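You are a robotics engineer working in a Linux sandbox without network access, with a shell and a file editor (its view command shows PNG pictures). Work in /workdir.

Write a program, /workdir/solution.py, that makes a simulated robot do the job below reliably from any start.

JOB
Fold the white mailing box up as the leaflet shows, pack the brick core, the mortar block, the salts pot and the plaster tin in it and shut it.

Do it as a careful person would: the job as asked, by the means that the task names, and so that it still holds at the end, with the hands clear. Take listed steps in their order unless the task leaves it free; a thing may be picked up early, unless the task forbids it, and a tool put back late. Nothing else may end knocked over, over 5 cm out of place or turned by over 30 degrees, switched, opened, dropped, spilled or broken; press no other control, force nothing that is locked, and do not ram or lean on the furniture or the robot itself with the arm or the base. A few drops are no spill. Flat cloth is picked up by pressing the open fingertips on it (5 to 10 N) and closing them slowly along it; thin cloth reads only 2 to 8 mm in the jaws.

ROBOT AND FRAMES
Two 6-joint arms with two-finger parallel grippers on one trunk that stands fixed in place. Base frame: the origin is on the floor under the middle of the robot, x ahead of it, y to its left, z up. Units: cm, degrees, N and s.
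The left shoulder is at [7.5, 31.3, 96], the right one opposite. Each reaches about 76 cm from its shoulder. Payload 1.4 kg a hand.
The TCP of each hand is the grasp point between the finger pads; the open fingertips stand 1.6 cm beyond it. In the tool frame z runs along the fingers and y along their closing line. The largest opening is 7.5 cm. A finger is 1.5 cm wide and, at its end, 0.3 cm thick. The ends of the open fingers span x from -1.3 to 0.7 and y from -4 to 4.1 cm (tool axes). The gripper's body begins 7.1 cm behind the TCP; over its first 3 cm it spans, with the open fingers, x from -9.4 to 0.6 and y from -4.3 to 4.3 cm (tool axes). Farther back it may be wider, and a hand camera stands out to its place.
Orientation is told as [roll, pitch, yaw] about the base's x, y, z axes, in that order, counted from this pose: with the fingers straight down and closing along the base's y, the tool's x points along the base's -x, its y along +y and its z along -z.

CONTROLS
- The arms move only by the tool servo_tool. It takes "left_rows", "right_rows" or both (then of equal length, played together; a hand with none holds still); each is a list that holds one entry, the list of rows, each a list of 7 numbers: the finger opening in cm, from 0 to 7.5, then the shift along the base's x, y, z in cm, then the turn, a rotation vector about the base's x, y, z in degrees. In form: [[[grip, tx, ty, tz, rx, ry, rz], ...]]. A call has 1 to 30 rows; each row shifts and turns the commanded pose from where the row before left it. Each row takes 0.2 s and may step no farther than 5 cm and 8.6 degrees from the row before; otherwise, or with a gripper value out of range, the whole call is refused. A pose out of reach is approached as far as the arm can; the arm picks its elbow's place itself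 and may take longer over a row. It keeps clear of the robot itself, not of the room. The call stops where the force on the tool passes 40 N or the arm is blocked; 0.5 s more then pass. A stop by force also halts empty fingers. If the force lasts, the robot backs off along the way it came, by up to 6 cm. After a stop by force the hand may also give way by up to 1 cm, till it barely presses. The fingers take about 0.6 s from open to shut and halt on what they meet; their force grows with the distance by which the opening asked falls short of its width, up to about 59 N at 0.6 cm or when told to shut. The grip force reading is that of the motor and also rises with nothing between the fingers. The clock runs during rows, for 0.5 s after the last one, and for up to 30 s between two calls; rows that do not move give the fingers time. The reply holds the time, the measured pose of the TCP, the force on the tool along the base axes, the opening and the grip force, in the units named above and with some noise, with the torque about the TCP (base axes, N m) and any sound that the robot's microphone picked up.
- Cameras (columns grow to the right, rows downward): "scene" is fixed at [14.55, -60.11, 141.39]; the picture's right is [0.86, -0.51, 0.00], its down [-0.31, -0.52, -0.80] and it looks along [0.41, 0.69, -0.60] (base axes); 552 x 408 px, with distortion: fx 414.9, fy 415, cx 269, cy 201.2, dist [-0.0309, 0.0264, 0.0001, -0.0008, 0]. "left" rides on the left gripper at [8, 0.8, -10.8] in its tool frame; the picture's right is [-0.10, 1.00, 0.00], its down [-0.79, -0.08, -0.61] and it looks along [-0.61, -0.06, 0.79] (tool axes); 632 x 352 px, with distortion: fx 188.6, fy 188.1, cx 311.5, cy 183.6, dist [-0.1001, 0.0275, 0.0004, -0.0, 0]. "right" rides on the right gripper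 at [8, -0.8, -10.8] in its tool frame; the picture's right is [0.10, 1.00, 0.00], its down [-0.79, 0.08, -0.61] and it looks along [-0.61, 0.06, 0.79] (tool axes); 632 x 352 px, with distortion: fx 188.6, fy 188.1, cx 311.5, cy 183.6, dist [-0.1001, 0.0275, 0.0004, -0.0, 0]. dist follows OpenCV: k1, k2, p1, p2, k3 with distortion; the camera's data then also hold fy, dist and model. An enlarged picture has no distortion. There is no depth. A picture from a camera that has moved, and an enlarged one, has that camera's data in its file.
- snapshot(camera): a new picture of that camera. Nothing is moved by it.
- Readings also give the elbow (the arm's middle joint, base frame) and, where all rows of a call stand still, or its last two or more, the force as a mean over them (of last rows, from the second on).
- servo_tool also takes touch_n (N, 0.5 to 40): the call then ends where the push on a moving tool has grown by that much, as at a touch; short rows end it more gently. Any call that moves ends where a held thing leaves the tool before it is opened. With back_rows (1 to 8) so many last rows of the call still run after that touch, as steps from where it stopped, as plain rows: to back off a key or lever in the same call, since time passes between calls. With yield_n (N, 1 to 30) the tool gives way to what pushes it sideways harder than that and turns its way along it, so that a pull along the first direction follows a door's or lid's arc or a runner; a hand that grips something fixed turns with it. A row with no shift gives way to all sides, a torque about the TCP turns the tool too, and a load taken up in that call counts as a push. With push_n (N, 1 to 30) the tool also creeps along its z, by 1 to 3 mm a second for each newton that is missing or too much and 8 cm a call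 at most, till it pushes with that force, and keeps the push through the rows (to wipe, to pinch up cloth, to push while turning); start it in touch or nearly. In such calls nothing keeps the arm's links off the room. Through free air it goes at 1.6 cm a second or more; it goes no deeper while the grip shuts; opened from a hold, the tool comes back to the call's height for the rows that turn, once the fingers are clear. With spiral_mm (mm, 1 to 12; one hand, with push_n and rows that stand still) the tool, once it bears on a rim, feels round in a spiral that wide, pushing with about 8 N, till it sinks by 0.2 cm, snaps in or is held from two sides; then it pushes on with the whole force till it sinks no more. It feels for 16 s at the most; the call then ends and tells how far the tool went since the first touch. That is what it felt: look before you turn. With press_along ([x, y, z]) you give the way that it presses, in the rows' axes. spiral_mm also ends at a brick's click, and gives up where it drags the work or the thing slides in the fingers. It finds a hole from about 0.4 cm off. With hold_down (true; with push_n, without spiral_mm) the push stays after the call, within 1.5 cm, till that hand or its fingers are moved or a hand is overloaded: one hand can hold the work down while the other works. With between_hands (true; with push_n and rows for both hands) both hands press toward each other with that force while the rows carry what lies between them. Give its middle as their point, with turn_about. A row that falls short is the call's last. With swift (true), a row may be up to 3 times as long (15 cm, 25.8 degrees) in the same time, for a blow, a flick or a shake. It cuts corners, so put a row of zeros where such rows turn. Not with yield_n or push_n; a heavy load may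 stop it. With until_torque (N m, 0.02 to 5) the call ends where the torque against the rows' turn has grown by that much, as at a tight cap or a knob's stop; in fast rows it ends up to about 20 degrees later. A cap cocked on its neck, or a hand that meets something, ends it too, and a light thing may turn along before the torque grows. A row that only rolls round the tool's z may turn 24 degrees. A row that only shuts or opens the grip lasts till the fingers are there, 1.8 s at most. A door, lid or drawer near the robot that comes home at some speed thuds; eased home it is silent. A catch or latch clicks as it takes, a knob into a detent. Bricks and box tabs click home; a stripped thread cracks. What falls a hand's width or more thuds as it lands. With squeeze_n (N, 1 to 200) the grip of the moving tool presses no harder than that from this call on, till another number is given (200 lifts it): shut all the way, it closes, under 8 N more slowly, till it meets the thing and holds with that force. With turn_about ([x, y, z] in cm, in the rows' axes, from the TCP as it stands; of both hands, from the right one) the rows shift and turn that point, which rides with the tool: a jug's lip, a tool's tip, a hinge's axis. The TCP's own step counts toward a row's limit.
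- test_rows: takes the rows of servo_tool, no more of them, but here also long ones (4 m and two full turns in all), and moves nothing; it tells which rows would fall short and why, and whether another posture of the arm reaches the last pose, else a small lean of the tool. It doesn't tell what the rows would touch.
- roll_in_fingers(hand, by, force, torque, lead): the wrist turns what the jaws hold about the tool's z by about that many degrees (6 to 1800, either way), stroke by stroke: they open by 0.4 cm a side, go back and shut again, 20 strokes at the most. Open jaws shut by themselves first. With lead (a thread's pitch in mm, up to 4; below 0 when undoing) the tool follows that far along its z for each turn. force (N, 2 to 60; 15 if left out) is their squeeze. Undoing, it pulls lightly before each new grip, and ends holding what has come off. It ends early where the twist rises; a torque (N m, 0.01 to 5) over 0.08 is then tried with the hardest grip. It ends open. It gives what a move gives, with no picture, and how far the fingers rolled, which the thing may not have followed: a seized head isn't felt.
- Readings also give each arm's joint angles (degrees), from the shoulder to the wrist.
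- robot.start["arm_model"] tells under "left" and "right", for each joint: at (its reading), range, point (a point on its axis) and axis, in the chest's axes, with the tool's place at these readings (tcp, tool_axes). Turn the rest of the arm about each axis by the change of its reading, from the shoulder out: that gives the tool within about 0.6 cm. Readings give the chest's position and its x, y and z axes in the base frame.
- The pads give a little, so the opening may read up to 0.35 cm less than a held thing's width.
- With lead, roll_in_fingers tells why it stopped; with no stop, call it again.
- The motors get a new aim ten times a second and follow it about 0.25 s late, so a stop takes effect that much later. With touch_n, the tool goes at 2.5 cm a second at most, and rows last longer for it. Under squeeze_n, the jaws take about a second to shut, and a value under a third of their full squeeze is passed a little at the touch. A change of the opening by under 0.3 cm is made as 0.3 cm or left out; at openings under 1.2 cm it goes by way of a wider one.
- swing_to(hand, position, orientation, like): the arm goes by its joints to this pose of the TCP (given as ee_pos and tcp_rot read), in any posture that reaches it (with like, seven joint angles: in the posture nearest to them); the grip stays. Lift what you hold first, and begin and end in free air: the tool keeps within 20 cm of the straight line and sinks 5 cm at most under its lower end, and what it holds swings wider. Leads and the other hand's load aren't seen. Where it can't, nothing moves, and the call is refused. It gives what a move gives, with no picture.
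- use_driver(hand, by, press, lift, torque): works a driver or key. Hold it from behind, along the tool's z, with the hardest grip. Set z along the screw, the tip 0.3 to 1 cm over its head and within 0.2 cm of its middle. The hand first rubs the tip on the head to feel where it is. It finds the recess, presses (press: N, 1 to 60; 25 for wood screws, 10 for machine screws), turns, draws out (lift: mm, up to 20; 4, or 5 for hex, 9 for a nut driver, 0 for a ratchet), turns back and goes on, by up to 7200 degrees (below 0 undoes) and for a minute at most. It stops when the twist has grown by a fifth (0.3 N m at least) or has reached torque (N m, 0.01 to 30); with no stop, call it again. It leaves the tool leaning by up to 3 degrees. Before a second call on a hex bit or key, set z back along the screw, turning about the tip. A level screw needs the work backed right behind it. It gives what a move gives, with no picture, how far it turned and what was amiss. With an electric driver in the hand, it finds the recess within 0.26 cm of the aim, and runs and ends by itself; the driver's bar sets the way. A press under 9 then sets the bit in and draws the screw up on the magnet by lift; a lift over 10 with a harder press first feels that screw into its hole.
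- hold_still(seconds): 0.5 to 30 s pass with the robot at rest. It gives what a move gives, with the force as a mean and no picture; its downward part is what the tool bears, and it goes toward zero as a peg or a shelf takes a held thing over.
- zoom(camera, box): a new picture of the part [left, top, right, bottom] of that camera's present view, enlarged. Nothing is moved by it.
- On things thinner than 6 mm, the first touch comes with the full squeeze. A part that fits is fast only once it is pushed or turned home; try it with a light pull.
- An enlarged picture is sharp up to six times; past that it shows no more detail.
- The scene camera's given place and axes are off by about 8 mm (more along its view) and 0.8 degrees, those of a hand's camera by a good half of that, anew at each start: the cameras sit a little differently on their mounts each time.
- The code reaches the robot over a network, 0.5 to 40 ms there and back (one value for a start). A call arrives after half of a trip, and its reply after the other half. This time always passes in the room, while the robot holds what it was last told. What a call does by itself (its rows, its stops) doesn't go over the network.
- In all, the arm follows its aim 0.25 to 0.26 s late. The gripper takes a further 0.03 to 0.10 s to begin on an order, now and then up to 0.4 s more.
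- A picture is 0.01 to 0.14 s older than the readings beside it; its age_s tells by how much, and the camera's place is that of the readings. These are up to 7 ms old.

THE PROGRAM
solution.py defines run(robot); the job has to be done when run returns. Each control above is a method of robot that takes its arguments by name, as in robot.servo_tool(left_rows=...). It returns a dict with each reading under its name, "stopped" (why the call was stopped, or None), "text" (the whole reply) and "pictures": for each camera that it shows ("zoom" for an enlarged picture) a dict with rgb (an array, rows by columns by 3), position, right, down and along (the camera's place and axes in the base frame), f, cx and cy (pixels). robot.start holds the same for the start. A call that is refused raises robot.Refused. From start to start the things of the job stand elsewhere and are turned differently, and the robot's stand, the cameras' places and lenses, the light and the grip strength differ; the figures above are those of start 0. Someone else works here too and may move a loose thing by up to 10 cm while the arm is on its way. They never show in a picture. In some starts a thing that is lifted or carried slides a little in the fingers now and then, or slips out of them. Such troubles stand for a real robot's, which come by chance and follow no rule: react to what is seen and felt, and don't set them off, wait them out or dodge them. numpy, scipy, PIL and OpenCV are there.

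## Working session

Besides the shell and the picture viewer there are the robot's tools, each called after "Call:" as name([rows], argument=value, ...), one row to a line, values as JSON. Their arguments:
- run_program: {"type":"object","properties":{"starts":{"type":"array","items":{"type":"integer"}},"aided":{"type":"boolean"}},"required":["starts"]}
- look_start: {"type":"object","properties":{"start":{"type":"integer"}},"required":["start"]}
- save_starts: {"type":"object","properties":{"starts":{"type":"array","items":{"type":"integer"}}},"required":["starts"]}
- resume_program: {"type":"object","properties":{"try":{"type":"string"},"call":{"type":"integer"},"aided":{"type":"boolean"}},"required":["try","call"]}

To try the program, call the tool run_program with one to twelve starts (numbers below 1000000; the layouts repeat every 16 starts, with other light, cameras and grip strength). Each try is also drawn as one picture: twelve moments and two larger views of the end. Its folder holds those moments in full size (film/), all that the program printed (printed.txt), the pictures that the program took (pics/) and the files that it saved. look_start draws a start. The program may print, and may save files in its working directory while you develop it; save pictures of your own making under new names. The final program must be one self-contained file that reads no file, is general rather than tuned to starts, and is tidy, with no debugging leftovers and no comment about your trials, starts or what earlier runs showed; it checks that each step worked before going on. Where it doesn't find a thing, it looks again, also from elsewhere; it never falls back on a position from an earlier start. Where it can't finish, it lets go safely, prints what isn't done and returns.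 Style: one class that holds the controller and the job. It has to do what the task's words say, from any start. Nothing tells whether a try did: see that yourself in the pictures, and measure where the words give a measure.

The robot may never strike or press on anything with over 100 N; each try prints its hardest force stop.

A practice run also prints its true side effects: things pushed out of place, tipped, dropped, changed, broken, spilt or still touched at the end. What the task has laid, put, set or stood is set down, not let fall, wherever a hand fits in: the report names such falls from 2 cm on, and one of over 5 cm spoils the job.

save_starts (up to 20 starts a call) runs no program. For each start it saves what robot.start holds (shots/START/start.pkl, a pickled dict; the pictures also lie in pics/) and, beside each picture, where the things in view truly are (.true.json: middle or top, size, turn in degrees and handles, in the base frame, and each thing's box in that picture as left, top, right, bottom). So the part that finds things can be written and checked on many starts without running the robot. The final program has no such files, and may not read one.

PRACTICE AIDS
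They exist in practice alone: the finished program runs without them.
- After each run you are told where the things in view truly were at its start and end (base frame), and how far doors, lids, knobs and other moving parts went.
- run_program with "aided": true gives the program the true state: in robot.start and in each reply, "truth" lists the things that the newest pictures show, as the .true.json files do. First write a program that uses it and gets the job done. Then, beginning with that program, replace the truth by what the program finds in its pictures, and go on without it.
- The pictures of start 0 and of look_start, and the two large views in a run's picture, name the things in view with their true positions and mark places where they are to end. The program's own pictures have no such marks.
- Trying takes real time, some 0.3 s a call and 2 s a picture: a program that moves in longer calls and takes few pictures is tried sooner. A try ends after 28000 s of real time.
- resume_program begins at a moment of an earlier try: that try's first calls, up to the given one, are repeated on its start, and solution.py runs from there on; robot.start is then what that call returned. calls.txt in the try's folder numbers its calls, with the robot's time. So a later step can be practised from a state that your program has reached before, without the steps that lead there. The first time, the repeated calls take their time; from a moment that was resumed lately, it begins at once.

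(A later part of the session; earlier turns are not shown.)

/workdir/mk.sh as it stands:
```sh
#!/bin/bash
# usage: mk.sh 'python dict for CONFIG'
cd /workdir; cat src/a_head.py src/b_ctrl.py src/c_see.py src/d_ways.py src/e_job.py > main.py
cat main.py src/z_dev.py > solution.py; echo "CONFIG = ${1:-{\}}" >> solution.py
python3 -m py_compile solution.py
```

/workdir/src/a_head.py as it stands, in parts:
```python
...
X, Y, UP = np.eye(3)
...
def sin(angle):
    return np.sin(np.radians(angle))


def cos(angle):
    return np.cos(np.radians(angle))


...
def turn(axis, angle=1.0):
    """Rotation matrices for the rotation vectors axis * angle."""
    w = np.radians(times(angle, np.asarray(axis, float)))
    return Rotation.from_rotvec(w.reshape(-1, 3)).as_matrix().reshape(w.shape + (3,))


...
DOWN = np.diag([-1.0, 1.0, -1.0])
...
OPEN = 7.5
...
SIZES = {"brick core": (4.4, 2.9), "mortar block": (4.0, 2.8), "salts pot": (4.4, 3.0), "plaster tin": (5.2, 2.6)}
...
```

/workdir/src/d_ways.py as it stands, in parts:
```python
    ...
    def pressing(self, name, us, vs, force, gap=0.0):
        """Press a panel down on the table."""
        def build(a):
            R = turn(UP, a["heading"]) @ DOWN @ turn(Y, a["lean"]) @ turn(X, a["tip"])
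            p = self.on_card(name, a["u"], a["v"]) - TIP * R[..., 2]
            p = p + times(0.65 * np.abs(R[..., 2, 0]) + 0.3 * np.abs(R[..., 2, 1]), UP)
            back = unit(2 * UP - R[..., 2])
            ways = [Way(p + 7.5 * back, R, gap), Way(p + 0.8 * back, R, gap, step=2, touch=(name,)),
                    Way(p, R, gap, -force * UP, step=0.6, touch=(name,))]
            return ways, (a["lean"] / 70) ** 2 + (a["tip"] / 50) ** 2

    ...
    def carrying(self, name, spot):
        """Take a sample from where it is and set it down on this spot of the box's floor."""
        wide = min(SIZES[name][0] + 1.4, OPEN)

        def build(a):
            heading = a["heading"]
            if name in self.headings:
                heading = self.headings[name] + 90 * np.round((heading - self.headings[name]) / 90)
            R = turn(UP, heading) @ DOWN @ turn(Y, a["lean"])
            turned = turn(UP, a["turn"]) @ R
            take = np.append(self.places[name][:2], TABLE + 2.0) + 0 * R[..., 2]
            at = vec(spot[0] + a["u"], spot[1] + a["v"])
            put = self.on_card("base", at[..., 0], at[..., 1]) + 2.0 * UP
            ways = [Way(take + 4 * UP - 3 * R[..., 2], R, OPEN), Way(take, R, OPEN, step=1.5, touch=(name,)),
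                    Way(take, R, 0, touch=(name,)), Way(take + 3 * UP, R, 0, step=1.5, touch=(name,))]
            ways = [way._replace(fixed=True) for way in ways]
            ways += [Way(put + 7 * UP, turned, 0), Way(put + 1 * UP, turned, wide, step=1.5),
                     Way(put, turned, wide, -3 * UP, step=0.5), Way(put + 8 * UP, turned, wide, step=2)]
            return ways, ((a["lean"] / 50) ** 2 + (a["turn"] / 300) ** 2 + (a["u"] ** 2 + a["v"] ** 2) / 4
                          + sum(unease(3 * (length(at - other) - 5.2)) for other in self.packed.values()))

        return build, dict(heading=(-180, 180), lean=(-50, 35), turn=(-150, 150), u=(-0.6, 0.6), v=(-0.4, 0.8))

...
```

```bash
cd /workdir; python3 - <<'E'
s=open('src/d_ways.py').read()
s=s.replace('''        wide = min(SIZES[name][0] + 1.4, OPEN)

        def build(a):
            heading = a["heading"]
            if name in self.headings:
                heading = self.headings[name] + 90 * np.round((heading - self.headings[name]) / 90)
            R = turn(UP, heading) @ DOWN @ turn(Y, a["lean"])
''','''        def build(a):
            askew = (a["heading"] - self.headings.get(name, a["heading"]) + 45) % 90 - 45
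            wide = SIZES[name][0] * (cos(askew) + np.abs(sin(askew))) + 1.4
            R = turn(UP, a["heading"]) @ DOWN @ turn(Y, a["lean"])
''')
s=s.replace('''            return ways, ((a["lean"] / 50) ** 2 + (a["turn"] / 300) ** 2 + (a["u"] ** 2 + a["v"] ** 2) / 4
''','''            return ways, ((a["lean"] / 50) ** 2 + (a["turn"] / 300) ** 2 + (askew / 15) ** 2 + (a["u"] ** 2 + a["v"] ** 2) / 4
''')
open('src/d_ways.py','w').write(s)
E
./mk.sh "{}"; cat > summ.sh <<'E'
#!/bin/bash
# summ.sh runs... : brief log
for r in "$@"; do echo "#### $r"; grep -v '^   \.' runs/$r/log.txt | grep -v '^== [0-9]' | sed -E 's/ [lr]\{[^}]*\}//g; s/ c[0-9]+ (plan|else|then)/ \1/; s/ try / /; s/ check [0-9]+\/[0-9]+/ =>/; s/ @ .*//' | tr '\n' ';' | tr -s ' '; echo; done
E
chmod +x summ.sh
for n in 5 8; do (python3 fake.py $n | grep -v '^   \.' > /tmp/f$n.txt &) ; done; sleep 170; for n in 9 10; do (python3 fake.py $n | grep -v '^   \.' > /tmp/f$n.txt &) ; done; sleep 200;  for n in 5 8 9 10; do grep -v '^== [0-9]' /tmp/f$n.txt | sed -E 's/ [lr]\{[^}]*\}//g; s/ c[0-9]+ //; s/try //' | tr '\n' ';'; echo; echo; done
```

```text
raise_side side-;plan 5.6;else 1.5 SLIDE{x:-8.0 y:1.4 turn:8.3};plan 1.0;then 1.1;plan 1.0;raise_side side+;plan 4.2;plan 3.6;fold_ear front ear+;plan 7.9;else 3.0 SLIDE{x:0.0 y:-9.3 turn:-32.9};plan 0.0;then 1.9;fold_ear back ear+;plan 4.5;fold_ear front ear-;plan 3.3;fold_ear back ear-;plan 2.1;raise_front front;plan 4.3;plan 3.3;roll_front;plan 2.2;plan 0.3;raise_back back;plan 0.2;fold_wing wing+;plan 53.3;else 1.9 SLIDE{x:0.0 y:-5.5 turn:26.2};plan 0.1;then 1.2;fold_wing wing-;plan 9.7;else 1.4 SLIDE{x:4.2 y:-2.5 turn:-8.5};plan 0.1;then 1.1;fold_flap flap;plan 0.4;pack brick core;plan 0.4;pack mortar block;plan 4.2;pack salts pot;plan 2.1;pack plaster tin;plan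 1.4;shut;plan 2.9;== end call 404 t=812 cpu=120 at=52.8,8.8,19/0;cpu 121.04238486289978;

raise_side side-;plan 14.9;else 2.1 SLIDE{x:3.4 y:0.4 turn:24.3};plan 0.1;then 1.4;plan 2.4;raise_side side+;plan 1.5;plan 1.9;fold_ear front ear+;plan 5.3;else 2.9 SLIDE{x:-6.6 y:0.6 turn:-20.7};plan 0.2;then 1.9;fold_ear back ear+;plan 2.8;fold_ear front ear-;plan 11.7;else 2.0 SLIDE{x:7.5 y:-1.0 turn:12.9};plan 0.2;then 1.5;fold_ear back ear-;plan 6.8;else 3.0 SLIDE{x:-3.6 y:1.5 turn:-24.5};plan 0.1;then 2.5;raise_front front;plan 2.1;plan 3.2;roll_front;plan 2.8;plan 0.1;raise_back back;plan 0.2;fold_wing wing+;plan 30.0;else 2.1 SLIDE{x:2.0 y:-6.9 turn:23.0};plan 0.2;then 1.3;fold_wing wing-;plan 14.3;else 1.6 SLIDE{x:6.7 y:-4.4 turn:-8.4};plan 0.1;then 1.1;fold_flap flap;plan 0.4;pack brick core;plan 0.6;pack mortar block;plan 1.4;pack salts pot;plan 0.4;pack plaster tin;plan 1.5;shut;plan 2.9;== end call 428 t=844 cpu=134 at=34.5,-4.3,-4/0;cpu 136.18306827545166;

raise_side side-;plan 5.8;else 1.4 SLIDE{x:4.9 y:4.1 turn:0.2};plan 4.5;then 1.1;plan 1.3;raise_side side+;plan 1.4;plan 1.0;fold_ear front ear+;plan 5.6;else 2.7 SLIDE{x:-5.5 y:-5.6 turn:-25.4};plan 0.1;then 2.2;fold_ear back ear+;plan 2.0;fold_ear front ear-;plan 3.9;fold_ear back ear-;plan 10.4;else 2.4 SLIDE{x:1.7 y:0.7 turn:-31.4};plan 0.0;then 1.8;raise_front front;plan 2.3;plan 3.2;roll_front;plan 3.9;plan 0.1;raise_back back;plan 0.2;fold_wing wing+;plan 63.6;else 2.0 SLIDE{x:0.8 y:-3.6 turn:28.9};plan 0.1;then 1.3;fold_wing wing-;plan 14.1;else 1.5 SLIDE{x:7.9 y:-2.1 turn:-3.7};plan 0.1;then 1.1;fold_flap flap;plan 0.4;pack brick core;plan 0.5;pack mortar block;plan 0.7;pack salts pot;plan 0.8;pack plaster tin;plan 1.0;shut;plan 2.8;== end call 426 t=844 cpu=128 at=34.8,-6.1,35/0;cpu 130.39011931419373;

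raise_side side+;plan 5.5;else 1.9 SLIDE{x:-8.0 y:-7.1 turn:-6.4};plan 0.1;then 1.1;plan 1.4;raise_side side-;plan 1.3;plan 0.7;fold_ear front ear+;plan 1.1;fold_ear back ear+;plan 9.4;else 3.0 SLIDE{x:8.2 y:-4.2 turn:-22.0};plan 0.0;then 3.0;fold_ear front ear-;plan 8.2;else 3.8 SLIDE{x:-6.4 y:-7.8 turn:-6.5};plan 0.1;then 4.3;fold_ear back ear-;plan 3.5;raise_front front;plan 4.5;plan 4.2;roll_front;plan 20.4;else 4.2 SLIDE{x:-1.4 y:-3.4 turn:32.2};plan 1.5;then 3.0;plan 0.5;raise_back back;plan 17.2;else 1.2 SLIDE{x:7.4 y:-8.4 turn:-2.4};plan 0.5;then 0.2;fold_wing wing+;plan 28.2;else 5.2 SLIDE{x:10.2 y:13.9 turn:3.8};plan 1.2;then 2.5;fold_wing wing-;plan 2.9;fold_flap flap;plan 1.7;pack brick core;plan 0.7;pack mortar block;plan 1.9;pack salts pot;plan 4.9;else 1.8 SLIDE{x:-10.6 y:11.4 turn:-5.7};plan 0.7;then 0.4;pack plaster tin;plan 1.4;shut;plan 3.9;== end call 438 t=850 cpu=136 at=47.0,10.7,148/0;cpu 137.81909132003784;
```

Call:
run_program(starts=[0,18,19,21,8,25,26,13,30,31], aided=true)

```text
start 0: the program ran to its end; ended at 233 s after 140 calls; force stops 0; side effects: none; picture: runs/060_start0/film.png
truly, at the start (base frame, cm): white mailing box middle [47.0, 8.0, 74.1], turned 15.0 degrees; brick core middle [72.1, 39.1, 75.4], turned 20.0 degrees; white mailing box inside top [46.9, 8.2, 74.3], turned 15.0 degrees; mortar block middle [63.8, 52.3, 75.4], turned -166.0 degrees; salts pot middle [64.4, -23.9, 75.5], turned 43.0 degrees; plaster tin middle [45.7, -28.1, 75.3], turned 17.0 degrees; white mailing box left front ear middle [37.2, -5.2, 74.1], turned to -0.0 degrees (shut 90.0, open 0.0); white mailing box left side middle [34.5, 4.7, 74.1], turned to 0.0 degrees (shut 90.0, open 0.0); white mailing box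 lid flap middle [39.2, 36.8, 74.1], turned to 0.0 degrees (shut 90.0, open 0.0); white mailing box left lid wing middle [30.2, 24.9, 74.1], turned to 0.0 degrees (shut 90.0, open 0.0); white mailing box left back ear middle [31.8, 14.6, 74.1], turned to 0.0 degrees (shut 90.0, open 0.0); white mailing box front wall middle [49.7, -2.0, 74.1], turned to -0.0 degrees (shut 90.0, open 0.0); white mailing box wall top middle [50.5, -5.0, 74.1], turned to -0.0 degrees (shut 90.0, open 0.0); white mailing box inner wall middle [51.3, -7.9, 74.1], turned to -0.0 degrees (shut 90.0, open 0.0); white mailing box lid middle [41.7, 27.7, 74.1], turned to 0.0 degrees (shut 90.0, open 0.0); white mailing box back wall middle [44.2, 18.1, 74.1], turned to -0.0 degrees (shut 90.0, open 0.0)
truly, at the end (base frame, cm): white mailing box middle [47.1, 8.1, 74.2], turned 15.0 degrees; brick core middle [72.1, 39.1, 75.4], turned 20.0 degrees; white mailing box inside top [47.0, 8.2, 74.3], turned 15.0 degrees; mortar block middle [63.8, 52.3, 75.4], turned -166.0 degrees; salts pot middle [64.4, -23.9, 75.5], turned 43.0 degrees; plaster tin middle [45.7, -28.1, 75.3], turned 17.0 degrees; white mailing box left side middle [34.6, 4.7, 74.2], turned to 0.0 degrees (shut 90.0, open 0.0); white mailing box left front ear middle [37.3, -5.2, 74.2], turned to 0.0 degrees (shut 90.0, open 0.0); white mailing box back wall middle [44.3, 18.1, 74.2], turned to 0.0 degrees (shut 90.0, open 0.0); white mailing box right side middle [59.5, 11.5, 74.2], turned to 0.0 degrees (shut 90.0, open 0.0); white mailing box right back ear middle [56.8, 21.3, 74.2], turned to 0.0 degrees (shut 90.0, open 0.0); white mailing box front wall middle [49.8, -2.0, 74.2], turned to 0.0 degrees (shut 90.0, open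 0.0); white mailing box right front ear middle [62.2, 1.6, 74.2], turned to 0.0 degrees (shut 90.0, open 0.0); white mailing box left back ear middle [31.9, 14.6, 74.2], turned to 0.0 degrees (shut 90.0, open 0.0); white mailing box wall top middle [50.6, -5.0, 74.2], turned to -0.0 degrees (shut 90.0, open 0.0); white mailing box inner wall middle [51.4, -7.9, 74.2], turned to -0.0 degrees (shut 90.0, open 0.0)
truly, parts that move: white mailing box left front ear turns from 90 (shut) to 0 (open) degrees: -0 at the start, -0 to -0 on the way, 0 at the end; white mailing box left side turns from 90 (shut) to 0 (open) degrees: 0 at the start, 0 to 0.1 on the way, 0 at the end; white mailing box lid flap turns from 90 (shut) to 0 (open) degrees: 0 at the start, 0 to 0 on the way, 0 at the end; white mailing box left lid wing turns from 90 (shut) to 0 (open) degrees: 0 at the start, 0 to 0 on the way, 0 at the end; white mailing box left back ear turns from 90 (shut) to 0 (open) degrees: 0 at the start, 0 to 0 on the way, 0 at the end; white mailing box front wall turns from 90 (shut) to 0 (open) degrees: -0 at the start, -0 to -0 on the way, 0 at the end; white mailing box wall top turns from 90 (shut) to 0 (open) degrees: -0 at the start, -0 to -0 on the way, -0 at the end; white mailing box inner wall turns from 90 (shut) to 0 (open) degrees: -0 at the start, -0 to -0 on the way, -0 at the end

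start 18: the program ran to its end; ended at 951 s after 658 calls; force stops 1, the hardest at 40 N; side effects: none; picture: runs/060_start18/film.png
truly, at the start (base frame, cm): white mailing box middle [35.6, -2.5, 74.1], turned 28.0 degrees; brick core middle [35.5, 33.4, 75.4], turned 151.0 degrees; white mailing box inside top [35.5, -2.4, 74.3], turned 28.0 degrees; mortar block middle [44.8, 26.2, 75.4], turned -169.0 degrees; salts pot middle [28.4, -32.4, 75.5], turned 156.0 degrees; plaster tin middle [46.7, -45.4, 75.3], turned 50.0 degrees; white mailing box back wall middle [30.6, 6.6, 74.1], turned to -0.0 degrees (shut 90.0, open 0.0); white mailing box lid middle [25.9, 15.3, 74.1], turned to -0.0 degrees (shut 90.0, open 0.0); white mailing box left back ear middle [19.4, 0.3, 74.1], turned to 0.0 degrees (shut 90.0, open 0.0); white mailing box left lid wing middle [15.4, 10.0, 74.1], turned to 0.0 degrees (shut 90.0, open 0.0); white mailing box left side middle [24.2, -8.7, 74.1], turned to 0.0 degrees (shut 90.0, open 0.0); white mailing box right back ear middle [42.1, 12.6, 74.1], turned to 0.0 degrees (shut 90.0, open 0.0); white mailing box right lid wing middle [36.1, 21.2, 74.1], turned to 0.0 degrees (shut 90.0, open 0.0); white mailing box left front ear middle [29.1, -17.7, 74.1], turned to -0.0 degrees (shut 90.0, open 0.0); white mailing box lid flap middle [21.4, 23.7, 74.1], turned to 0.0 degrees (shut 90.0, open 0.0); white mailing box right side middle [46.9, 3.6, 74.1], turned to -0.0 degrees (shut 90.0, open 0.0)
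truly, at the end (base frame, cm): white mailing box middle [41.1, -6.7, 74.2], turned 22.0 degrees; brick core middle [35.5, 33.4, 75.4], turned 151.0 degrees; white mailing box inside top [41.1, -6.6, 74.3], turned 22.0 degrees; mortar block middle [44.8, 26.2, 75.4], turned -169.0 degrees; salts pot middle [28.4, -32.4, 75.5], turned 156.0 degrees; plaster tin middle [46.7, -45.4, 75.3], turned 50.0 degrees; white mailing box inner wall middle [44.4, -14.8, 80.4], turned to 76.6 degrees (shut 90.0, open 0.0); white mailing box wall top middle [45.3, -17.0, 78.9], turned to 24.5 degrees (shut 90.0, open 0.0); white mailing box front wall middle [44.6, -15.4, 76.3], turned to 52.4 degrees (shut 90.0, open 0.0); white mailing box left back ear middle [31.7, -2.4, 76.8], turned to 85.6 degrees (shut 90.0, open 0.0); white mailing box left front ear middle [37.2, -16.2, 76.8], turned to 89.5 degrees (shut 90.0, open 0.0); white mailing box back wall middle [37.2, 2.9, 74.1], turned to -0.0 degrees (shut 90.0, open 0.0); white mailing box right back ear middle [45.4, 2.8, 77.2], turned to 91.6 degrees (shut 90.0, open 0.0); white mailing box right front ear middle [50.9, -10.8, 77.2], turned to 88.8 degrees (shut 90.0, open 0.0); white mailing box left side middle [31.8, -10.5, 76.9], turned to 91.6 degrees (shut 90.0, open 0.0); white mailing box right side middle [50.8, -2.8, 76.9], turned to 83.8 degrees (shut 90.0, open 0.0)
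truly, parts that move: white mailing box back wall turns from 90 (shut) to 0 (open) degrees: -0 at the start, -0 to 1 on the way, -0 at the end; white mailing box lid turns from 90 (shut) to 0 (open) degrees: -0 at the start, -0.1 to -0 on the way, 0 at the end; white mailing box left back ear turns from 90 (shut) to 0 (open) degrees: 0 at the start, -56.5 to 147.2 on the way, 85.6 at the end; white mailing box left lid wing turns from 90 (shut) to 0 (open) degrees: 0 at the start, 0 to 0 on the way, 0 at the end; white mailing box left side turns from 90 (shut) to 0 (open) degrees: 0 at the start, 0 to 154.2 on the way, 91.6 at the end; white mailing box right back ear turns from 90 (shut) to 0 (open) degrees: 0 at the start, -10.9 to 154 on the way, 91.6 at the end; white mailing box right lid wing turns from 90 (shut) to 0 (open) degrees: 0 at the start, 0 to 0 on the way, 0 at the end; white mailing box left front ear turns from 90 (shut) to 0 (open) degrees: -0 at the start, -56.6 to 153.8 on the way, 89.5 at the end

start 19: the program ran to its end; ended at 1295 s after 815 calls; force stops 2, the hardest at 40 N; side effects: lab box flap is still touched; lab mortar is still touched; picture: runs/060_start19/film.png
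truly, at the start (base frame, cm): white mailing box middle [50.1, 3.3, 74.1], turned -29.0 degrees; brick core middle [59.4, 38.1, 75.4], turned -84.0 degrees; white mailing box inside top [50.2, 3.5, 74.3], turned -29.0 degrees; mortar block middle [35.7, 22.5, 75.4], turned 105.0 degrees; salts pot middle [38.7, -24.9, 75.5], turned -95.0 degrees; plaster tin middle [62.1, -42.3, 75.3], turned -1.0 degrees; white mailing box left side middle [38.9, 9.7, 74.1], turned to 0.0 degrees (shut 90.0, open 0.0); white mailing box left front ear middle [33.9, 0.8, 74.1], turned to -0.0 degrees (shut 90.0, open 0.0); white mailing box left back ear middle [43.9, 18.6, 74.1], turned to 0.0 degrees (shut 90.0, open 0.0); white mailing box left lid wing middle [50.0, 27.1, 74.1], turned to 0.0 degrees (shut 90.0, open 0.0); white mailing box front wall middle [45.0, -5.7, 74.1], turned to -0.0 degrees (shut 90.0, open 0.0); white mailing box back wall middle [55.3, 12.4, 74.1], turned to -0.0 degrees (shut 90.0, open 0.0); white mailing box wall top middle [43.5, -8.4, 74.1], turned to -0.0 degrees (shut 90.0, open 0.0); white mailing box inner wall middle [42.0, -11.1, 74.1], turned to -0.0 degrees (shut 90.0, open 0.0); white mailing box lid middle [60.1, 21.0, 74.1], turned to 0.0 degrees (shut 90.0, open 0.0); white mailing box right side middle [61.4, -3.0, 74.1], turned to 0.0 degrees (shut 90.0, open 0.0)
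truly, at the end (base frame, cm): white mailing box middle [46.3, -6.6, 74.1], turned 14.0 degrees; brick core middle [43.3, -8.3, 75.7], turned -74.0 degrees; mortar block middle [33.3, 19.5, 80.5], turned 104.0 degrees; plaster tin middle [62.1, -42.3, 75.3], turned -1.0 degrees; white mailing box lid flap middle [39.6, 19.2, 82.9], turned to 64.6 degrees (shut 90.0, open 0.0); white mailing box left lid wing middle [32.2, 9.6, 80.3], turned to 91.5 degrees (shut 90.0, open 0.0); white mailing box lid middle [41.4, 12.4, 78.2], turned to 0.3 degrees (shut 90.0, open 0.0); white mailing box right lid wing middle [50.9, 14.5, 80.3], turned to 90.9 degrees (shut 90.0, open 0.0); white mailing box back wall middle [43.7, 3.3, 75.0], turned to 18.7 degrees (shut 90.0, open 0.0); white mailing box left back ear middle [37.5, -1.4, 76.9], turned to 92.2 degrees (shut 90.0, open 0.0); white mailing box right back ear middle [51.5, 2.5, 76.9], turned to 86.5 degrees (shut 90.0, open 0.0); white mailing box left side middle [36.5, -9.2, 76.9], turned to 89.8 degrees (shut 90.0, open 0.0); white mailing box right side middle [56.2, -4.1, 76.9], turned to 89.5 degrees (shut 90.0, open 0.0); white mailing box inner wall middle [48.1, -13.4, 77.0], turned to 97.9 degrees (shut 90.0, open 0.0); white mailing box wall top middle [48.2, -13.7, 79.7], turned to 81.3 degrees (shut 90.0, open 0.0)
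truly, parts that move: white mailing box left side turns from 90 (shut) to 0 (open) degrees: 0 at the start, 0 to 148 on the way, 89.8 at the end; white mailing box left front ear turns from 90 (shut) to 0 (open) degrees: -0 at the start, -32.8 to 150.9 on the way, 89.6 at the end; white mailing box left back ear turns from 90 (shut) to 0 (open) degrees: 0 at the start, -32.7 to 156.8 on the way, 92.2 at the end; white mailing box left lid wing turns from 90 (shut) to 0 (open) degrees: 0 at the start, 0 to 153.2 on the way, 91.5 at the end; white mailing box front wall turns from 90 (shut) to 0 (open) degrees: -0 at the start, -0 to 91.1 on the way, 89.6 at the end; white mailing box back wall turns from 90 (shut) to 0 (open) degrees: -0 at the start, -3.7 to 72.3 on the way, 18.7 at the end; white mailing box wall top turns from 90 (shut) to 0 (open) degrees: -0 at the start, -1.6 to 97.3 on the way, 81.3 at the end; white mailing box inner wall turns from 90 (shut) to 0 (open) degrees: -0 at the start, -1.2 to 111.1 on the way, 97.9 at the end

start 21: the program ran to its end; ended at 350 s after 240 calls; force stops 0; side effects: none; picture: runs/060_start21/film.png
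truly, at the start (base frame, cm): white mailing box middle [52.8, 8.9, 74.1], turned 19.0 degrees; brick core middle [49.1, 48.3, 75.4], turned 93.0 degrees; white mailing box inside top [52.8, 9.0, 74.3], turned 19.0 degrees; mortar block middle [69.9, 46.2, 75.4], turned 148.0 degrees; salts pot middle [68.3, -27.4, 75.5], turned -77.0 degrees; plaster tin middle [52.6, -27.5, 75.3], turned 103.0 degrees; white mailing box left front ear middle [44.0, -5.1, 74.1], turned to -0.0 degrees (shut 90.0, open 0.0); white mailing box left side middle [40.6, 4.6, 74.1], turned to 0.0 degrees (shut 90.0, open 0.0); white mailing box left back ear middle [37.3, 14.3, 74.1], turned to 0.0 degrees (shut 90.0, open 0.0); white mailing box left lid wing middle [34.9, 24.5, 74.1], turned to 0.0 degrees (shut 90.0, open 0.0); white mailing box back wall middle [49.4, 18.7, 74.1], turned to -0.0 degrees (shut 90.0, open 0.0); white mailing box lid middle [46.1, 28.1, 74.1], turned to 0.0 degrees (shut 90.0, open 0.0); white mailing box front wall middle [56.2, -1.0, 74.1], turned to -0.0 degrees (shut 90.0, open 0.0); white mailing box wall top middle [57.3, -3.9, 74.1], turned to -0.0 degrees (shut 90.0, open 0.0); white mailing box inner wall middle [58.3, -6.8, 74.1], turned to -0.0 degrees (shut 90.0, open 0.0); white mailing box lid flap middle [43.0, 37.0, 74.1], turned to 0.0 degrees (shut 90.0, open 0.0)
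truly, at the end (base frame, cm): white mailing box middle [48.1, 8.7, 74.2], turned 20.0 degrees; brick core middle [49.1, 48.3, 75.4], turned 93.0 degrees; white mailing box inside top [48.0, 8.8, 74.3], turned 20.0 degrees; mortar block middle [69.9, 46.2, 75.4], turned 148.0 degrees; salts pot middle [68.3, -27.4, 75.5], turned -77.0 degrees; plaster tin middle [52.6, -27.5, 75.3], turned 103.0 degrees; white mailing box left side middle [37.5, 4.9, 76.7], turned to 65.9 degrees (shut 90.0, open 0.0); white mailing box left front ear middle [41.0, -4.8, 76.7], turned to 0.0 degrees (shut 90.0, open 0.0); white mailing box back wall middle [44.6, 18.5, 74.2], turned to 0.0 degrees (shut 90.0, open 0.0); white mailing box right side middle [60.3, 13.0, 74.2], turned to 0.0 degrees (shut 90.0, open 0.0); white mailing box front wall middle [51.6, -1.1, 74.2], turned to 0.0 degrees (shut 90.0, open 0.0); white mailing box left back ear middle [34.0, 14.5, 76.7], turned to 0.0 degrees (shut 90.0, open 0.0); white mailing box right back ear middle [56.8, 22.7, 74.2], turned to 0.0 degrees (shut 90.0, open 0.0); white mailing box wall top middle [52.7, -4.0, 74.2], turned to -0.0 degrees (shut 90.0, open 0.0); white mailing box right front ear middle [63.7, 3.4, 74.2], turned to 0.0 degrees (shut 90.0, open 0.0); white mailing box inner wall middle [53.7, -6.9, 74.2], turned to -0.0 degrees (shut 90.0, open 0.0)
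truly, parts that move: white mailing box left front ear turns from 90 (shut) to 0 (open) degrees: -0 at the start, -0 to -0 on the way, 0 at the end; white mailing box left side turns from 90 (shut) to 0 (open) degrees: 0 at the start, 0 to 117.5 on the way, 65.9 at the end; white mailing box left back ear turns from 90 (shut) to 0 (open) degrees: 0 at the start, 0 to 0 on the way, 0 at the end; white mailing box left lid wing turns from 90 (shut) to 0 (open) degrees: 0 at the start, 0 to 0 on the way, 0 at the end; white mailing box back wall turns from 90 (shut) to 0 (open) degrees: -0 at the start, -0 to -0 on the way, 0 at the end; white mailing box lid turns from 90 (shut) to 0 (open) degrees: 0 at the start, 0 to 0 on the way, -0 at the end; white mailing box front wall turns from 90 (shut) to 0 (open) degrees: -0 at the start, -0 to -0 on the way, 0 at the end; white mailing box wall top turns from 90 (shut) to 0 (open) degrees: -0 at the start, -0 to -0 on the way, -0 at the end

start 8: the program ran to its end; ended at 1268 s after 882 calls; force stops 1, the hardest at 52 N; side effects: lab box roll is still touched; lab box inner is still touched; picture: runs/060_start8/film.png
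truly, at the start (base frame, cm): white mailing box middle [34.5, -4.3, 74.1], turned -4.0 degrees; brick core middle [30.4, 44.7, 75.4], turned -50.0 degrees; white mailing box inside top [34.6, -4.1, 74.3], turned -4.0 degrees; mortar block middle [28.7, 33.0, 75.4], turned -94.0 degrees; salts pot middle [45.8, -27.7, 75.5], turned -62.0 degrees; plaster tin middle [36.7, -35.8, 75.3], turned -37.0 degrees; white mailing box front wall middle [33.8, -14.7, 74.1], turned to -0.0 degrees (shut 90.0, open 0.0); white mailing box lid middle [36.1, 16.0, 74.1], turned to 0.0 degrees (shut 90.0, open 0.0); white mailing box wall top middle [33.5, -17.8, 74.1], turned to -0.0 degrees (shut 90.0, open 0.0); white mailing box back wall middle [35.3, 6.1, 74.1], turned to -0.0 degrees (shut 90.0, open 0.0); white mailing box left lid wing middle [24.4, 17.2, 74.1], turned to 0.0 degrees (shut 90.0, open 0.0); white mailing box inner wall middle [33.3, -20.8, 74.1], turned to -0.0 degrees (shut 90.0, open 0.0); white mailing box left front ear middle [20.9, -13.6, 74.1], turned to -0.0 degrees (shut 90.0, open 0.0); white mailing box left back ear middle [22.5, 6.9, 74.1], turned to 0.0 degrees (shut 90.0, open 0.0); white mailing box left side middle [21.7, -3.3, 74.1], turned to 0.0 degrees (shut 90.0, open 0.0); white mailing box lid flap middle [36.8, 25.4, 74.1], turned to 0.0 degrees (shut 90.0, open 0.0)
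truly, at the end (base frame, cm): white mailing box middle [41.8, -3.6, 77.1], turned 6.0 degrees; white mailing box inside top [41.8, -3.4, 77.2], turned 6.0 degrees; mortar block middle [28.7, 33.0, 75.4], turned -94.0 degrees; salts pot middle [45.8, -27.7, 75.5], turned -62.0 degrees; plaster tin middle [36.7, -35.8, 75.3], turned -37.0 degrees; white mailing box inner wall middle [42.5, -10.5, 85.2], turned to 80.8 degrees (shut 90.0, open 0.0); white mailing box wall top middle [42.8, -13.0, 84.0], turned to 11.6 degrees (shut 90.0, open 0.0); white mailing box front wall middle [42.7, -12.0, 81.1], turned to 59.0 degrees (shut 90.0, open 0.0); white mailing box left back ear middle [33.7, 3.4, 78.6], turned to 89.7 degrees (shut 90.0, open 0.0); white mailing box right front ear middle [49.6, -9.5, 81.2], turned to 89.6 degrees (shut 90.0, open 0.0); white mailing box left front ear middle [35.1, -10.8, 81.3], turned to 92.8 degrees (shut 90.0, open 0.0); white mailing box left side middle [31.5, -4.2, 79.7], turned to 86.2 degrees (shut 90.0, open 0.0); white mailing box back wall middle [40.8, 6.6, 75.4], turned to 4.0 degrees (shut 90.0, open 0.0); white mailing box right back ear middle [48.2, 4.6, 78.5], turned to 93.7 degrees (shut 90.0, open 0.0); white mailing box right side middle [51.8, -2.0, 79.9], turned to 91.4 degrees (shut 90.0, open 0.0); white mailing box lid middle [39.8, 16.5, 74.7], turned to 4.0 degrees (shut 90.0, open 0.0)
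truly, parts that move: white mailing box front wall turns from 90 (shut) to 0 (open) degrees: -0 at the start, -7 to 90.6 on the way, 59 at the end; white mailing box lid turns from 90 (shut) to 0 (open) degrees: 0 at the start, -0.1 to 4 on the way, 4 at the end; white mailing box wall top turns from 90 (shut) to 0 (open) degrees: -0 at the start, -9.2 to 97.4 on the way, 11.6 at the end; white mailing box back wall turns from 90 (shut) to 0 (open) degrees: -0 at the start, -0 to 10.5 on the way, 4 at the end; white mailing box left lid wing turns from 90 (shut) to 0 (open) degrees: 0 at the start, 0 to 0 on the way, 0 at the end; white mailing box inner wall turns from 90 (shut) to 0 (open) degrees: -0 at the start, -0.3 to 130.4 on the way, 80.8 at the end; white mailing box left front ear turns from 90 (shut) to 0 (open) degrees: -0 at the start, -21.5 to 155.3 on the way, 92.8 at the end; white mailing box left back ear turns from 90 (shut) to 0 (open) degrees: 0 at the start, -21.5 to 150.7 on the way, 89.7 at the end

start 25: the program ran to its end; ended at 1202 s after 796 calls; force stops 0; side effects: none; picture: runs/060_start25/film.png
truly, at the start (base frame, cm): white mailing box middle [34.8, -6.1, 74.1], turned 35.0 degrees; brick core middle [30.9, 33.1, 75.4], turned 28.0 degrees; white mailing box inside top [34.7, -6.0, 74.3], turned 35.0 degrees; mortar block middle [54.2, 32.6, 75.4], turned -105.0 degrees; salts pot middle [44.9, -38.0, 75.5], turned 83.0 degrees; plaster tin middle [28.2, -36.4, 75.3], turned 119.0 degrees; white mailing box back wall middle [28.8, 2.4, 74.1], turned to -0.0 degrees (shut 90.0, open 0.0); white mailing box right back ear middle [39.5, 9.7, 74.1], turned to 0.0 degrees (shut 90.0, open 0.0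); white mailing box lid middle [23.2, 10.5, 74.1], turned to -0.0 degrees (shut 90.0, open 0.0); white mailing box right lid wing middle [32.6, 17.6, 74.1], turned to 0.0 degrees (shut 90.0, open 0.0); white mailing box left front ear middle [30.1, -21.9, 74.1], turned to -0.0 degrees (shut 90.0, open 0.0); white mailing box right side middle [45.4, 1.3, 74.1], turned to -0.0 degrees (shut 90.0, open 0.0); white mailing box front wall middle [40.7, -14.7, 74.1], turned to -0.0 degrees (shut 90.0, open 0.0); white mailing box wall top middle [42.5, -17.2, 74.1], turned to -0.0 degrees (shut 90.0, open 0.0); white mailing box lid flap middle [17.8, 18.3, 74.1], turned to 0.0 degrees (shut 90.0, open 0.0); white mailing box inner wall middle [44.2, -19.7, 74.1], turned to -0.0 degrees (shut 90.0, open 0.0)
truly, at the end (base frame, cm): white mailing box middle [39.9, 2.9, 74.2], turned 37.0 degrees; brick core middle [31.0, 33.2, 75.4], turned 28.0 degrees; white mailing box inside top [39.8, 3.0, 74.3], turned 37.0 degrees; mortar block middle [54.2, 32.6, 75.4], turned -105.0 degrees; salts pot middle [44.9, -38.0, 75.5], turned 83.0 degrees; white mailing box inner wall middle [44.9, -3.8, 80.7], turned to 50.6 degrees (shut 90.0, open 0.0); white mailing box wall top middle [46.3, -5.8, 79.0], turned to 44.4 degrees (shut 90.0, open 0.0); white mailing box front wall middle [45.4, -4.6, 76.4], turned to 55.1 degrees (shut 90.0, open 0.0); white mailing box left back ear middle [29.5, 4.4, 77.1], turned to 87.3 degrees (shut 90.0, open 0.0); white mailing box left front ear middle [38.3, -7.4, 77.1], turned to 91.8 degrees (shut 90.0, open 0.0); white mailing box back wall middle [33.7, 11.2, 74.2], turned to 0.0 degrees (shut 90.0, open 0.0); white mailing box right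 front ear middle [50.5, 1.6, 77.4], turned to 89.4 degrees (shut 90.0, open 0.0); white mailing box right back ear middle [41.4, 13.8, 77.3], turned to 78.5 degrees (shut 90.0, open 0.0); white mailing box left side middle [31.6, -3.3, 76.9], turned to 85.7 degrees (shut 90.0, open 0.0); white mailing box right side middle [48.4, 9.2, 76.9], turned to 80.3 degrees (shut 90.0, open 0.0); white mailing box lid middle [27.8, 19.2, 74.2], turned to -0.0 degrees (shut 90.0, open 0.0)
truly, parts that move: white mailing box back wall turns from 90 (shut) to 0 (open) degrees: -0 at the start, -0 to -0 on the way, 0 at the end; white mailing box right back ear turns from 90 (shut) to 0 (open) degrees: 0 at the start, -2.5 to 155.1 on the way, 78.5 at the end; white mailing box lid turns from 90 (shut) to 0 (open) degrees: -0 at the start, -0 to -0 on the way, -0 at the end; white mailing box right lid wing turns from 90 (shut) to 0 (open) degrees: 0 at the start, 0 to 0 on the way, 0 at the end; white mailing box left front ear turns from 90 (shut) to 0 (open) degrees: -0 at the start, -21.8 to 153.7 on the way, 91.8 at the end; white mailing box right side turns from 90 (shut) to 0 (open) degrees: -0 at the start, -0 to 135.7 on the way, 80.3 at the end; white mailing box front wall turns from 90 (shut) to 0 (open) degrees: -0 at the start, -0 to 95.6 on the way, 55.1 at the end; white mailing box wall top turns from 90 (shut) to 0 (open) degrees: -0 at the start, -0.9 to 96.7 on the way, 44.4 at the end

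start 26: the program ran to its end; ended at 1022 s after 686 calls; force stops 0; side effects: none; picture: runs/060_start26/film.png
truly, at the start (base frame, cm): white mailing box middle [47.0, 10.7, 74.1], turned 148.0 degrees; brick core middle [31.4, 35.0, 75.4], turned -139.0 degrees; white mailing box inside top [47.0, 10.5, 74.3], turned 148.0 degrees; mortar block middle [43.9, 46.7, 75.4], turned -43.0 degrees; salts pot middle [47.5, -22.6, 75.5], turned -111.0 degrees; plaster tin middle [31.1, -33.2, 75.3], turned 142.0 degrees; white mailing box right side middle [36.1, 17.5, 74.1], turned to 0.0 degrees (shut 90.0, open 0.0); white mailing box right front ear middle [41.5, 26.2, 74.1], turned to -0.0 degrees (shut 90.0, open 0.0); white mailing box right lid wing middle [26.1, -0.6, 74.1], turned to 0.0 degrees (shut 90.0, open 0.0); white mailing box right back ear middle [30.7, 8.8, 74.1], turned to 0.0 degrees (shut 90.0, open 0.0); white mailing box lid middle [36.3, -6.6, 74.1], turned to 0.0 degrees (shut 90.0, open 0.0); white mailing box lid flap middle [31.3, -14.6, 74.1], turned to -0.0 degrees (shut 90.0, open 0.0); white mailing box back wall middle [41.5, 1.8, 74.1], turned to -0.0 degrees (shut 90.0, open 0.0); white mailing box front wall middle [52.6, 19.5, 74.1], turned to -0.0 degrees (shut 90.0, open 0.0); white mailing box wall top middle [54.2, 22.1, 74.1], turned to -0.0 degrees (shut 90.0, open 0.0); white mailing box inner wall middle [55.8, 24.7, 74.1], turned to -0.0 degrees (shut 90.0, open 0.0)
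truly, at the end (base frame, cm): white mailing box middle [43.2, 6.9, 74.2], turned 151.0 degrees; brick core middle [31.4, 35.0, 75.4], turned -139.0 degrees; white mailing box inside top [43.1, 6.7, 74.3], turned 151.0 degrees; mortar block middle [43.9, 46.7, 75.4], turned -43.0 degrees; salts pot middle [47.5, -22.6, 75.5], turned -111.0 degrees; plaster tin middle [31.1, -33.2, 75.3], turned 142.0 degrees; white mailing box inner wall middle [47.5, 14.5, 80.3], turned to 76.7 degrees (shut 90.0, open 0.0); white mailing box wall top middle [48.7, 16.6, 78.8], turned to 25.3 degrees (shut 90.0, open 0.0); white mailing box right back ear middle [33.3, 4.0, 76.9], turned to 88.7 degrees (shut 90.0, open 0.0); white mailing box front wall middle [47.8, 15.0, 76.3], turned to 52.2 degrees (shut 90.0, open 0.0); white mailing box right front ear middle [40.5, 16.8, 76.9], turned to 89.5 degrees (shut 90.0, open 0.0); white mailing box back wall middle [38.1, -2.2, 74.1], turned to -0.0 degrees (shut 90.0, open 0.0); white mailing box left back ear middle [45.9, -2.9, 76.8], turned to 91.9 degrees (shut 90.0, open 0.0); white mailing box right side middle [34.4, 11.9, 76.9], turned to 89.9 degrees (shut 90.0, open 0.0); white mailing box left front ear middle [53.0, 9.8, 76.8], turned to 89.5 degrees (shut 90.0, open 0.0); white mailing box left side middle [52.0, 2.0, 76.9], turned to 91.6 degrees (shut 90.0, open 0.0)
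truly, parts that move: white mailing box right side turns from 90 (shut) to 0 (open) degrees: 0 at the start, 0 to 149.6 on the way, 89.9 at the end; white mailing box right front ear turns from 90 (shut) to 0 (open) degrees: -0 at the start, -39.8 to 151.1 on the way, 89.5 at the end; white mailing box right lid wing turns from 90 (shut) to 0 (open) degrees: 0 at the start, 0 to 0 on the way, 0 at the end; white mailing box right back ear turns from 90 (shut) to 0 (open) degrees: 0 at the start, -39.7 to 148.7 on the way, 88.7 at the end; white mailing box lid turns from 90 (shut) to 0 (open) degrees: 0 at the start, 0 to 0 on the way, 0 at the end; white mailing box lid flap turns from 90 (shut) to 0 (open) degrees: -0 at the start, -0 to -0 on the way, 0 at the end; white mailing box back wall turns from 90 (shut) to 0 (open) degrees: -0 at the start, -0.5 to 2.4 on the way, -0 at the end; white mailing box front wall turns from 90 (shut) to 0 (open) degrees: -0 at the start, -9 to 90.9 on the way, 52.2 at the end

start 13: the program ran to its end; ended at 902 s after 601 calls; force stops 0; side effects: none; picture: runs/060_start13/film.png
truly, at the start (base frame, cm): white mailing box middle [39.9, 9.0, 74.1], turned -14.0 degrees; brick core middle [25.4, 35.9, 75.4], turned -158.0 degrees; white mailing box inside top [40.0, 9.2, 74.3], turned -14.0 degrees; mortar block middle [45.1, 43.5, 75.4], turned -88.0 degrees; salts pot middle [50.9, -18.4, 75.5], turned -113.0 degrees; plaster tin middle [32.3, -19.5, 75.3], turned 115.0 degrees; white mailing box left lid wing middle [33.6, 31.9, 74.1], turned to 0.0 degrees (shut 90.0, open 0.0); white mailing box left front ear middle [24.9, 2.3, 74.2], turned to 0.0 degrees (shut 90.0, open 0.0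); white mailing box inner wall middle [35.8, -7.0, 74.2], turned to -0.0 degrees (shut 90.0, open 0.0); white mailing box wall top middle [36.6, -4.1, 74.2], turned to -0.0 degrees (shut 90.0, open 0.0); white mailing box lid middle [45.0, 28.7, 74.1], turned to 0.0 degrees (shut 90.0, open 0.0); white mailing box left back ear middle [30.0, 22.1, 74.1], turned to 0.0 degrees (shut 90.0, open 0.0); white mailing box front wall middle [37.3, -1.1, 74.2], turned to 0.0 degrees (shut 90.0, open 0.0); white mailing box lid flap middle [47.3, 37.8, 74.1], turned to -0.0 degrees (shut 90.0, open 0.0); white mailing box back wall middle [42.5, 19.1, 74.1], turned to -0.0 degrees (shut 90.0, open 0.0); white mailing box left side middle [27.4, 12.2, 74.1], turned to 0.0 degrees (shut 90.0, open 0.0)
truly, at the end (base frame, cm): white mailing box middle [43.3, 5.9, 74.2], turned -12.0 degrees; brick core middle [25.4, 35.9, 75.4], turned -158.0 degrees; white mailing box inside top [43.4, 6.0, 74.3], turned -12.0 degrees; mortar block middle [45.1, 43.5, 75.4], turned -88.0 degrees; salts pot middle [50.9, -18.4, 75.5], turned -113.0 degrees; plaster tin middle [32.3, -19.5, 75.3], turned 115.0 degrees; white mailing box inner wall middle [41.6, -2.5, 80.5], turned to 49.9 degrees (shut 90.0, open 0.0); white mailing box wall top middle [41.1, -4.8, 78.9], turned to 48.0 degrees (shut 90.0, open 0.0); white mailing box left back ear middle [37.7, 14.4, 76.9], turned to 93.4 degrees (shut 90.0, open 0.0); white mailing box front wall middle [41.4, -3.3, 76.3], turned to 52.5 degrees (shut 90.0, open 0.0); white mailing box left front ear middle [34.8, 0.4, 76.9], turned to 93.0 degrees (shut 90.0, open 0.0); white mailing box left side middle [33.4, 8.0, 76.9], turned to 89.6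 degrees (shut 90.0, open 0.0); white mailing box right front ear middle [49.3, -2.9, 77.3], turned to 89.0 degrees (shut 90.0, open 0.0); white mailing box back wall middle [45.5, 16.1, 74.2], turned to 0.0 degrees (shut 90.0, open 0.0); white mailing box right back ear middle [52.3, 11.3, 77.3], turned to 92.9 degrees (shut 90.0, open 0.0); white mailing box right side middle [53.7, 3.7, 76.9], turned to 82.0 degrees (shut 90.0, open 0.0)
truly, parts that move: white mailing box left lid wing turns from 90 (shut) to 0 (open) degrees: 0 at the start, 0 to 0 on the way, 0 at the end; white mailing box left front ear turns from 90 (shut) to 0 (open) degrees: 0 at the start, -44.6 to 156.5 on the way, 93 at the end; white mailing box inner wall turns from 90 (shut) to 0 (open) degrees: -0 at the start, -0.3 to 93.2 on the way, 49.9 at the end; white mailing box wall top turns from 90 (shut) to 0 (open) degrees: -0 at the start, -0.6 to 97.4 on the way, 48 at the end; white mailing box lid turns from 90 (shut) to 0 (open) degrees: 0 at the start, 0 to 0 on the way, -0 at the end; white mailing box left back ear turns from 90 (shut) to 0 (open) degrees: 0 at the start, -44.5 to 156.5 on the way, 93.4 at the end; white mailing box front wall turns from 90 (shut) to 0 (open) degrees: 0 at the start, -7.1 to 91.1 on the way, 52.5 at the end; white mailing box lid flap turns from 90 (shut) to 0 (open) degrees: -0 at the start, -0 to -0 on the way, 0 at the end

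start 30: the program ran to its end; ended at 907 s after 654 calls; force stops 1, the hardest at 41 N; side effects: lab box front is still touched; lab box inner is still touched; picture: runs/060_start30/film.png
truly, at the start (base frame, cm): white mailing box middle [49.7, -4.2, 74.1], turned 22.0 degrees; brick core middle [44.8, 38.7, 75.4], turned 161.0 degrees; white mailing box inside top [49.6, -4.1, 74.3], turned 22.0 degrees; mortar block middle [35.7, 45.1, 75.4], turned 121.0 degrees; salts pot middle [47.5, -33.6, 75.5], turned -178.0 degrees; plaster tin middle [57.2, -36.7, 75.3], turned 135.0 degrees; white mailing box left lid wing middle [31.0, 10.5, 74.1], turned to 0.0 degrees (shut 90.0, open 0.0); white mailing box left back ear middle [33.9, 0.4, 74.1], turned to 0.0 degrees (shut 90.0, open 0.0); white mailing box lid middle [42.0, 14.6, 74.1], turned to 0.0 degrees (shut 90.0, open 0.0); white mailing box lid flap middle [38.5, 23.4, 74.1], turned to 0.0 degrees (shut 90.0, open 0.0); white mailing box back wall middle [45.8, 5.4, 74.1], turned to -0.0 degrees (shut 90.0, open 0.0); white mailing box left side middle [37.7, -9.1, 74.1], turned to 0.0 degrees (shut 90.0, open 0.0); white mailing box right lid wing middle [52.8, 19.3, 74.1], turned to 0.0 degrees (shut 90.0, open 0.0); white mailing box right back ear middle [57.8, 10.1, 74.1], turned to 0.0 degrees (shut 90.0, open 0.0); white mailing box left front ear middle [41.6, -18.6, 74.1], turned to -0.0 degrees (shut 90.0, open 0.0); white mailing box right side middle [61.7, 0.6, 74.1], turned to 0.0 degrees (shut 90.0, open 0.0)
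truly, at the end (base frame, cm): white mailing box middle [44.5, -0.8, 79.2], turned 15.0 degrees; white mailing box inside top [44.5, -0.6, 79.3], turned 15.0 degrees; mortar block middle [35.7, 45.1, 75.4], turned 121.0 degrees; salts pot middle [47.5, -33.6, 75.5], turned -178.0 degrees; plaster tin middle [57.2, -36.7, 75.3], turned 135.0 degrees; white mailing box inner wall middle [46.0, -6.1, 83.8], turned to 109.3 degrees (shut 90.0, open 0.0); white mailing box front wall middle [46.4, -7.6, 83.4], turned to 88.7 degrees (shut 90.0, open 0.0); white mailing box wall top middle [46.2, -6.8, 86.3], turned to 50.3 degrees (shut 90.0, open 0.0); white mailing box left back ear middle [35.5, 5.1, 80.5], turned to 85.0 degrees (shut 90.0, open 0.0); white mailing box left front ear middle [39.3, -9.1, 83.3], turned to 89.5 degrees (shut 90.0, open 0.0); white mailing box back wall middle [41.9, 9.1, 77.3], turned to 1.4 degrees (shut 90.0, open 0.0); white mailing box left side middle [34.6, -2.8, 81.9], turned to 90.2 degrees (shut 90.0, open 0.0); white mailing box right back ear middle [49.5, 8.5, 80.5], turned to 91.0 degrees (shut 90.0, open 0.0); white mailing box right side middle [54.1, 2.3, 81.9], turned to 91.5 degrees (shut 90.0, open 0.0); white mailing box lid middle [39.4, 18.6, 75.8], turned to 1.4 degrees (shut 90.0, open 0.0); white mailing box left lid wing middle [27.9, 15.9, 75.8], turned to 0.1 degrees (shut 90.0, open 0.0)
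truly, parts that move: white mailing box left lid wing turns from 90 (shut) to 0 (open) degrees: 0 at the start, 0 to 0.1 on the way, 0.1 at the end; white mailing box left back ear turns from 90 (shut) to 0 (open) degrees: 0 at the start, -30.3 to 153.3 on the way, 85 at the end; white mailing box lid turns from 90 (shut) to 0 (open) degrees: 0 at the start, -0.1 to 1.4 on the way, 1.4 at the end; white mailing box lid flap turns from 90 (shut) to 0 (open) degrees: 0 at the start, 0 to 0 on the way, 0 at the end; white mailing box back wall turns from 90 (shut) to 0 (open) degrees: -0 at the start, -0 to 2.6 on the way, 1.4 at the end; white mailing box left side turns from 90 (shut) to 0 (open) degrees: 0 at the start, 0 to 147.4 on the way, 90.2 at the end; white mailing box right lid wing turns from 90 (shut) to 0 (open) degrees: 0 at the start, 0 to 0 on the way, 0 at the end; white mailing box right back ear turns from 90 (shut) to 0 (open) degrees: 0 at the start, -63.4 to 153 on the way, 91 at the end

start 31: the program ran to its end; ended at 1055 s after 740 calls; force stops 2, the hardest at 40 N; side effects: none; picture: runs/060_start31/film.png
truly, at the start (base frame, cm): white mailing box middle [43.5, -9.1, 74.1], turned 31.0 degrees; brick core middle [47.5, 28.5, 75.4], turned 34.0 degrees; white mailing box inside top [43.4, -9.0, 74.3], turned 31.0 degrees; mortar block middle [30.1, 30.8, 75.4], turned 28.0 degrees; salts pot middle [37.7, -31.9, 75.5], turned 67.0 degrees; plaster tin middle [51.7, -36.9, 75.3], turned 79.0 degrees; white mailing box left front ear middle [37.7, -24.5, 74.1], turned to -0.0 degrees (shut 90.0, open 0.0); white mailing box left side middle [32.4, -15.7, 74.1], turned to 0.0 degrees (shut 90.0, open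 0.0); white mailing box front wall middle [48.8, -18.1, 74.1], turned to -0.0 degrees (shut 90.0, open 0.0); white mailing box wall top middle [50.4, -20.7, 74.1], turned to -0.0 degrees (shut 90.0, open 0.0); white mailing box inner wall middle [52.0, -23.3, 74.1], turned to -0.0 degrees (shut 90.0, open 0.0); white mailing box left back ear middle [27.2, -6.9, 74.1], turned to 0.0 degrees (shut 90.0, open 0.0); white mailing box lid flap middle [28.2, 16.4, 74.1], turned to 0.0 degrees (shut 90.0, open 0.0); white mailing box lid middle [33.1, 8.3, 74.1], turned to -0.0 degrees (shut 90.0, open 0.0); white mailing box left lid wing middle [22.8, 2.6, 74.1], turned to 0.0 degrees (shut 90.0, open 0.0); white mailing box back wall middle [38.1, -0.2, 74.1], turned to -0.0 degrees (shut 90.0, open 0.0)
truly, at the end (base frame, cm): white mailing box middle [37.7, -5.8, 74.2], turned 19.0 degrees; brick core middle [47.5, 28.5, 75.4], turned 34.0 degrees; white mailing box inside top [37.7, -5.6, 74.3], turned 19.0 degrees; mortar block middle [30.1, 30.8, 75.4], turned 28.0 degrees; salts pot middle [37.7, -31.9, 75.5], turned 67.0 degrees; plaster tin middle [51.7, -36.9, 75.3], turned 79.0 degrees; white mailing box inner wall middle [40.7, -14.4, 80.8], turned to 73.0 degrees (shut 90.0, open 0.0); white mailing box wall top middle [41.4, -16.3, 78.8], turned to 18.1 degrees (shut 90.0, open 0.0); white mailing box front wall middle [40.8, -14.6, 76.3], turned to 52.0 degrees (shut 90.0, open 0.0); white mailing box left back ear middle [28.6, -1.3, 76.8], turned to 92.7 degrees (shut 90.0, open 0.0); white mailing box left front ear middle [33.4, -15.0, 76.8], turned to 90.2 degrees (shut 90.0, open 0.0); white mailing box back wall middle [34.3, 4.1, 74.2], turned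 to 0.0 degrees (shut 90.0, open 0.0); white mailing box right back ear middle [42.2, 3.7, 77.0], turned to 87.1 degrees (shut 90.0, open 0.0); white mailing box left side middle [28.2, -9.1, 76.9], turned to 91.2 degrees (shut 90.0, open 0.0); white mailing box right front ear middle [47.0, -10.3, 77.0], turned to 89.7 degrees (shut 90.0, open 0.0); white mailing box right side middle [47.4, -2.4, 76.9], turned to 88.5 degrees (shut 90.0, open 0.0)
truly, parts that move: white mailing box left front ear turns from 90 (shut) to 0 (open) degrees: -0 at the start, -52.6 to 154.3 on the way, 90.2 at the end; white mailing box left side turns from 90 (shut) to 0 (open) degrees: 0 at the start, 0 to 153 on the way, 91.2 at the end; white mailing box front wall turns from 90 (shut) to 0 (open) degrees: -0 at the start, -4.4 to 90.7 on the way, 52 at the end; white mailing box wall top turns from 90 (shut) to 0 (open) degrees: -0 at the start, -6.9 to 93.5 on the way, 18.1 at the end; white mailing box inner wall turns from 90 (shut) to 0 (open) degrees: -0 at the start, -0.3 to 128.9 on the way, 73 at the end; white mailing box left back ear turns from 90 (shut) to 0 (open) degrees: 0 at the start, -52.6 to 155.2 on the way, 92.7 at the end; white mailing box lid flap turns from 90 (shut) to 0 (open) degrees: 0 at the start, 0 to 0 on the way, 0 at the end; white mailing box lid turns from 90 (shut) to 0 (open) degrees: -0 at the start, -0 to 1.2 on the way, -0 at the end
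```

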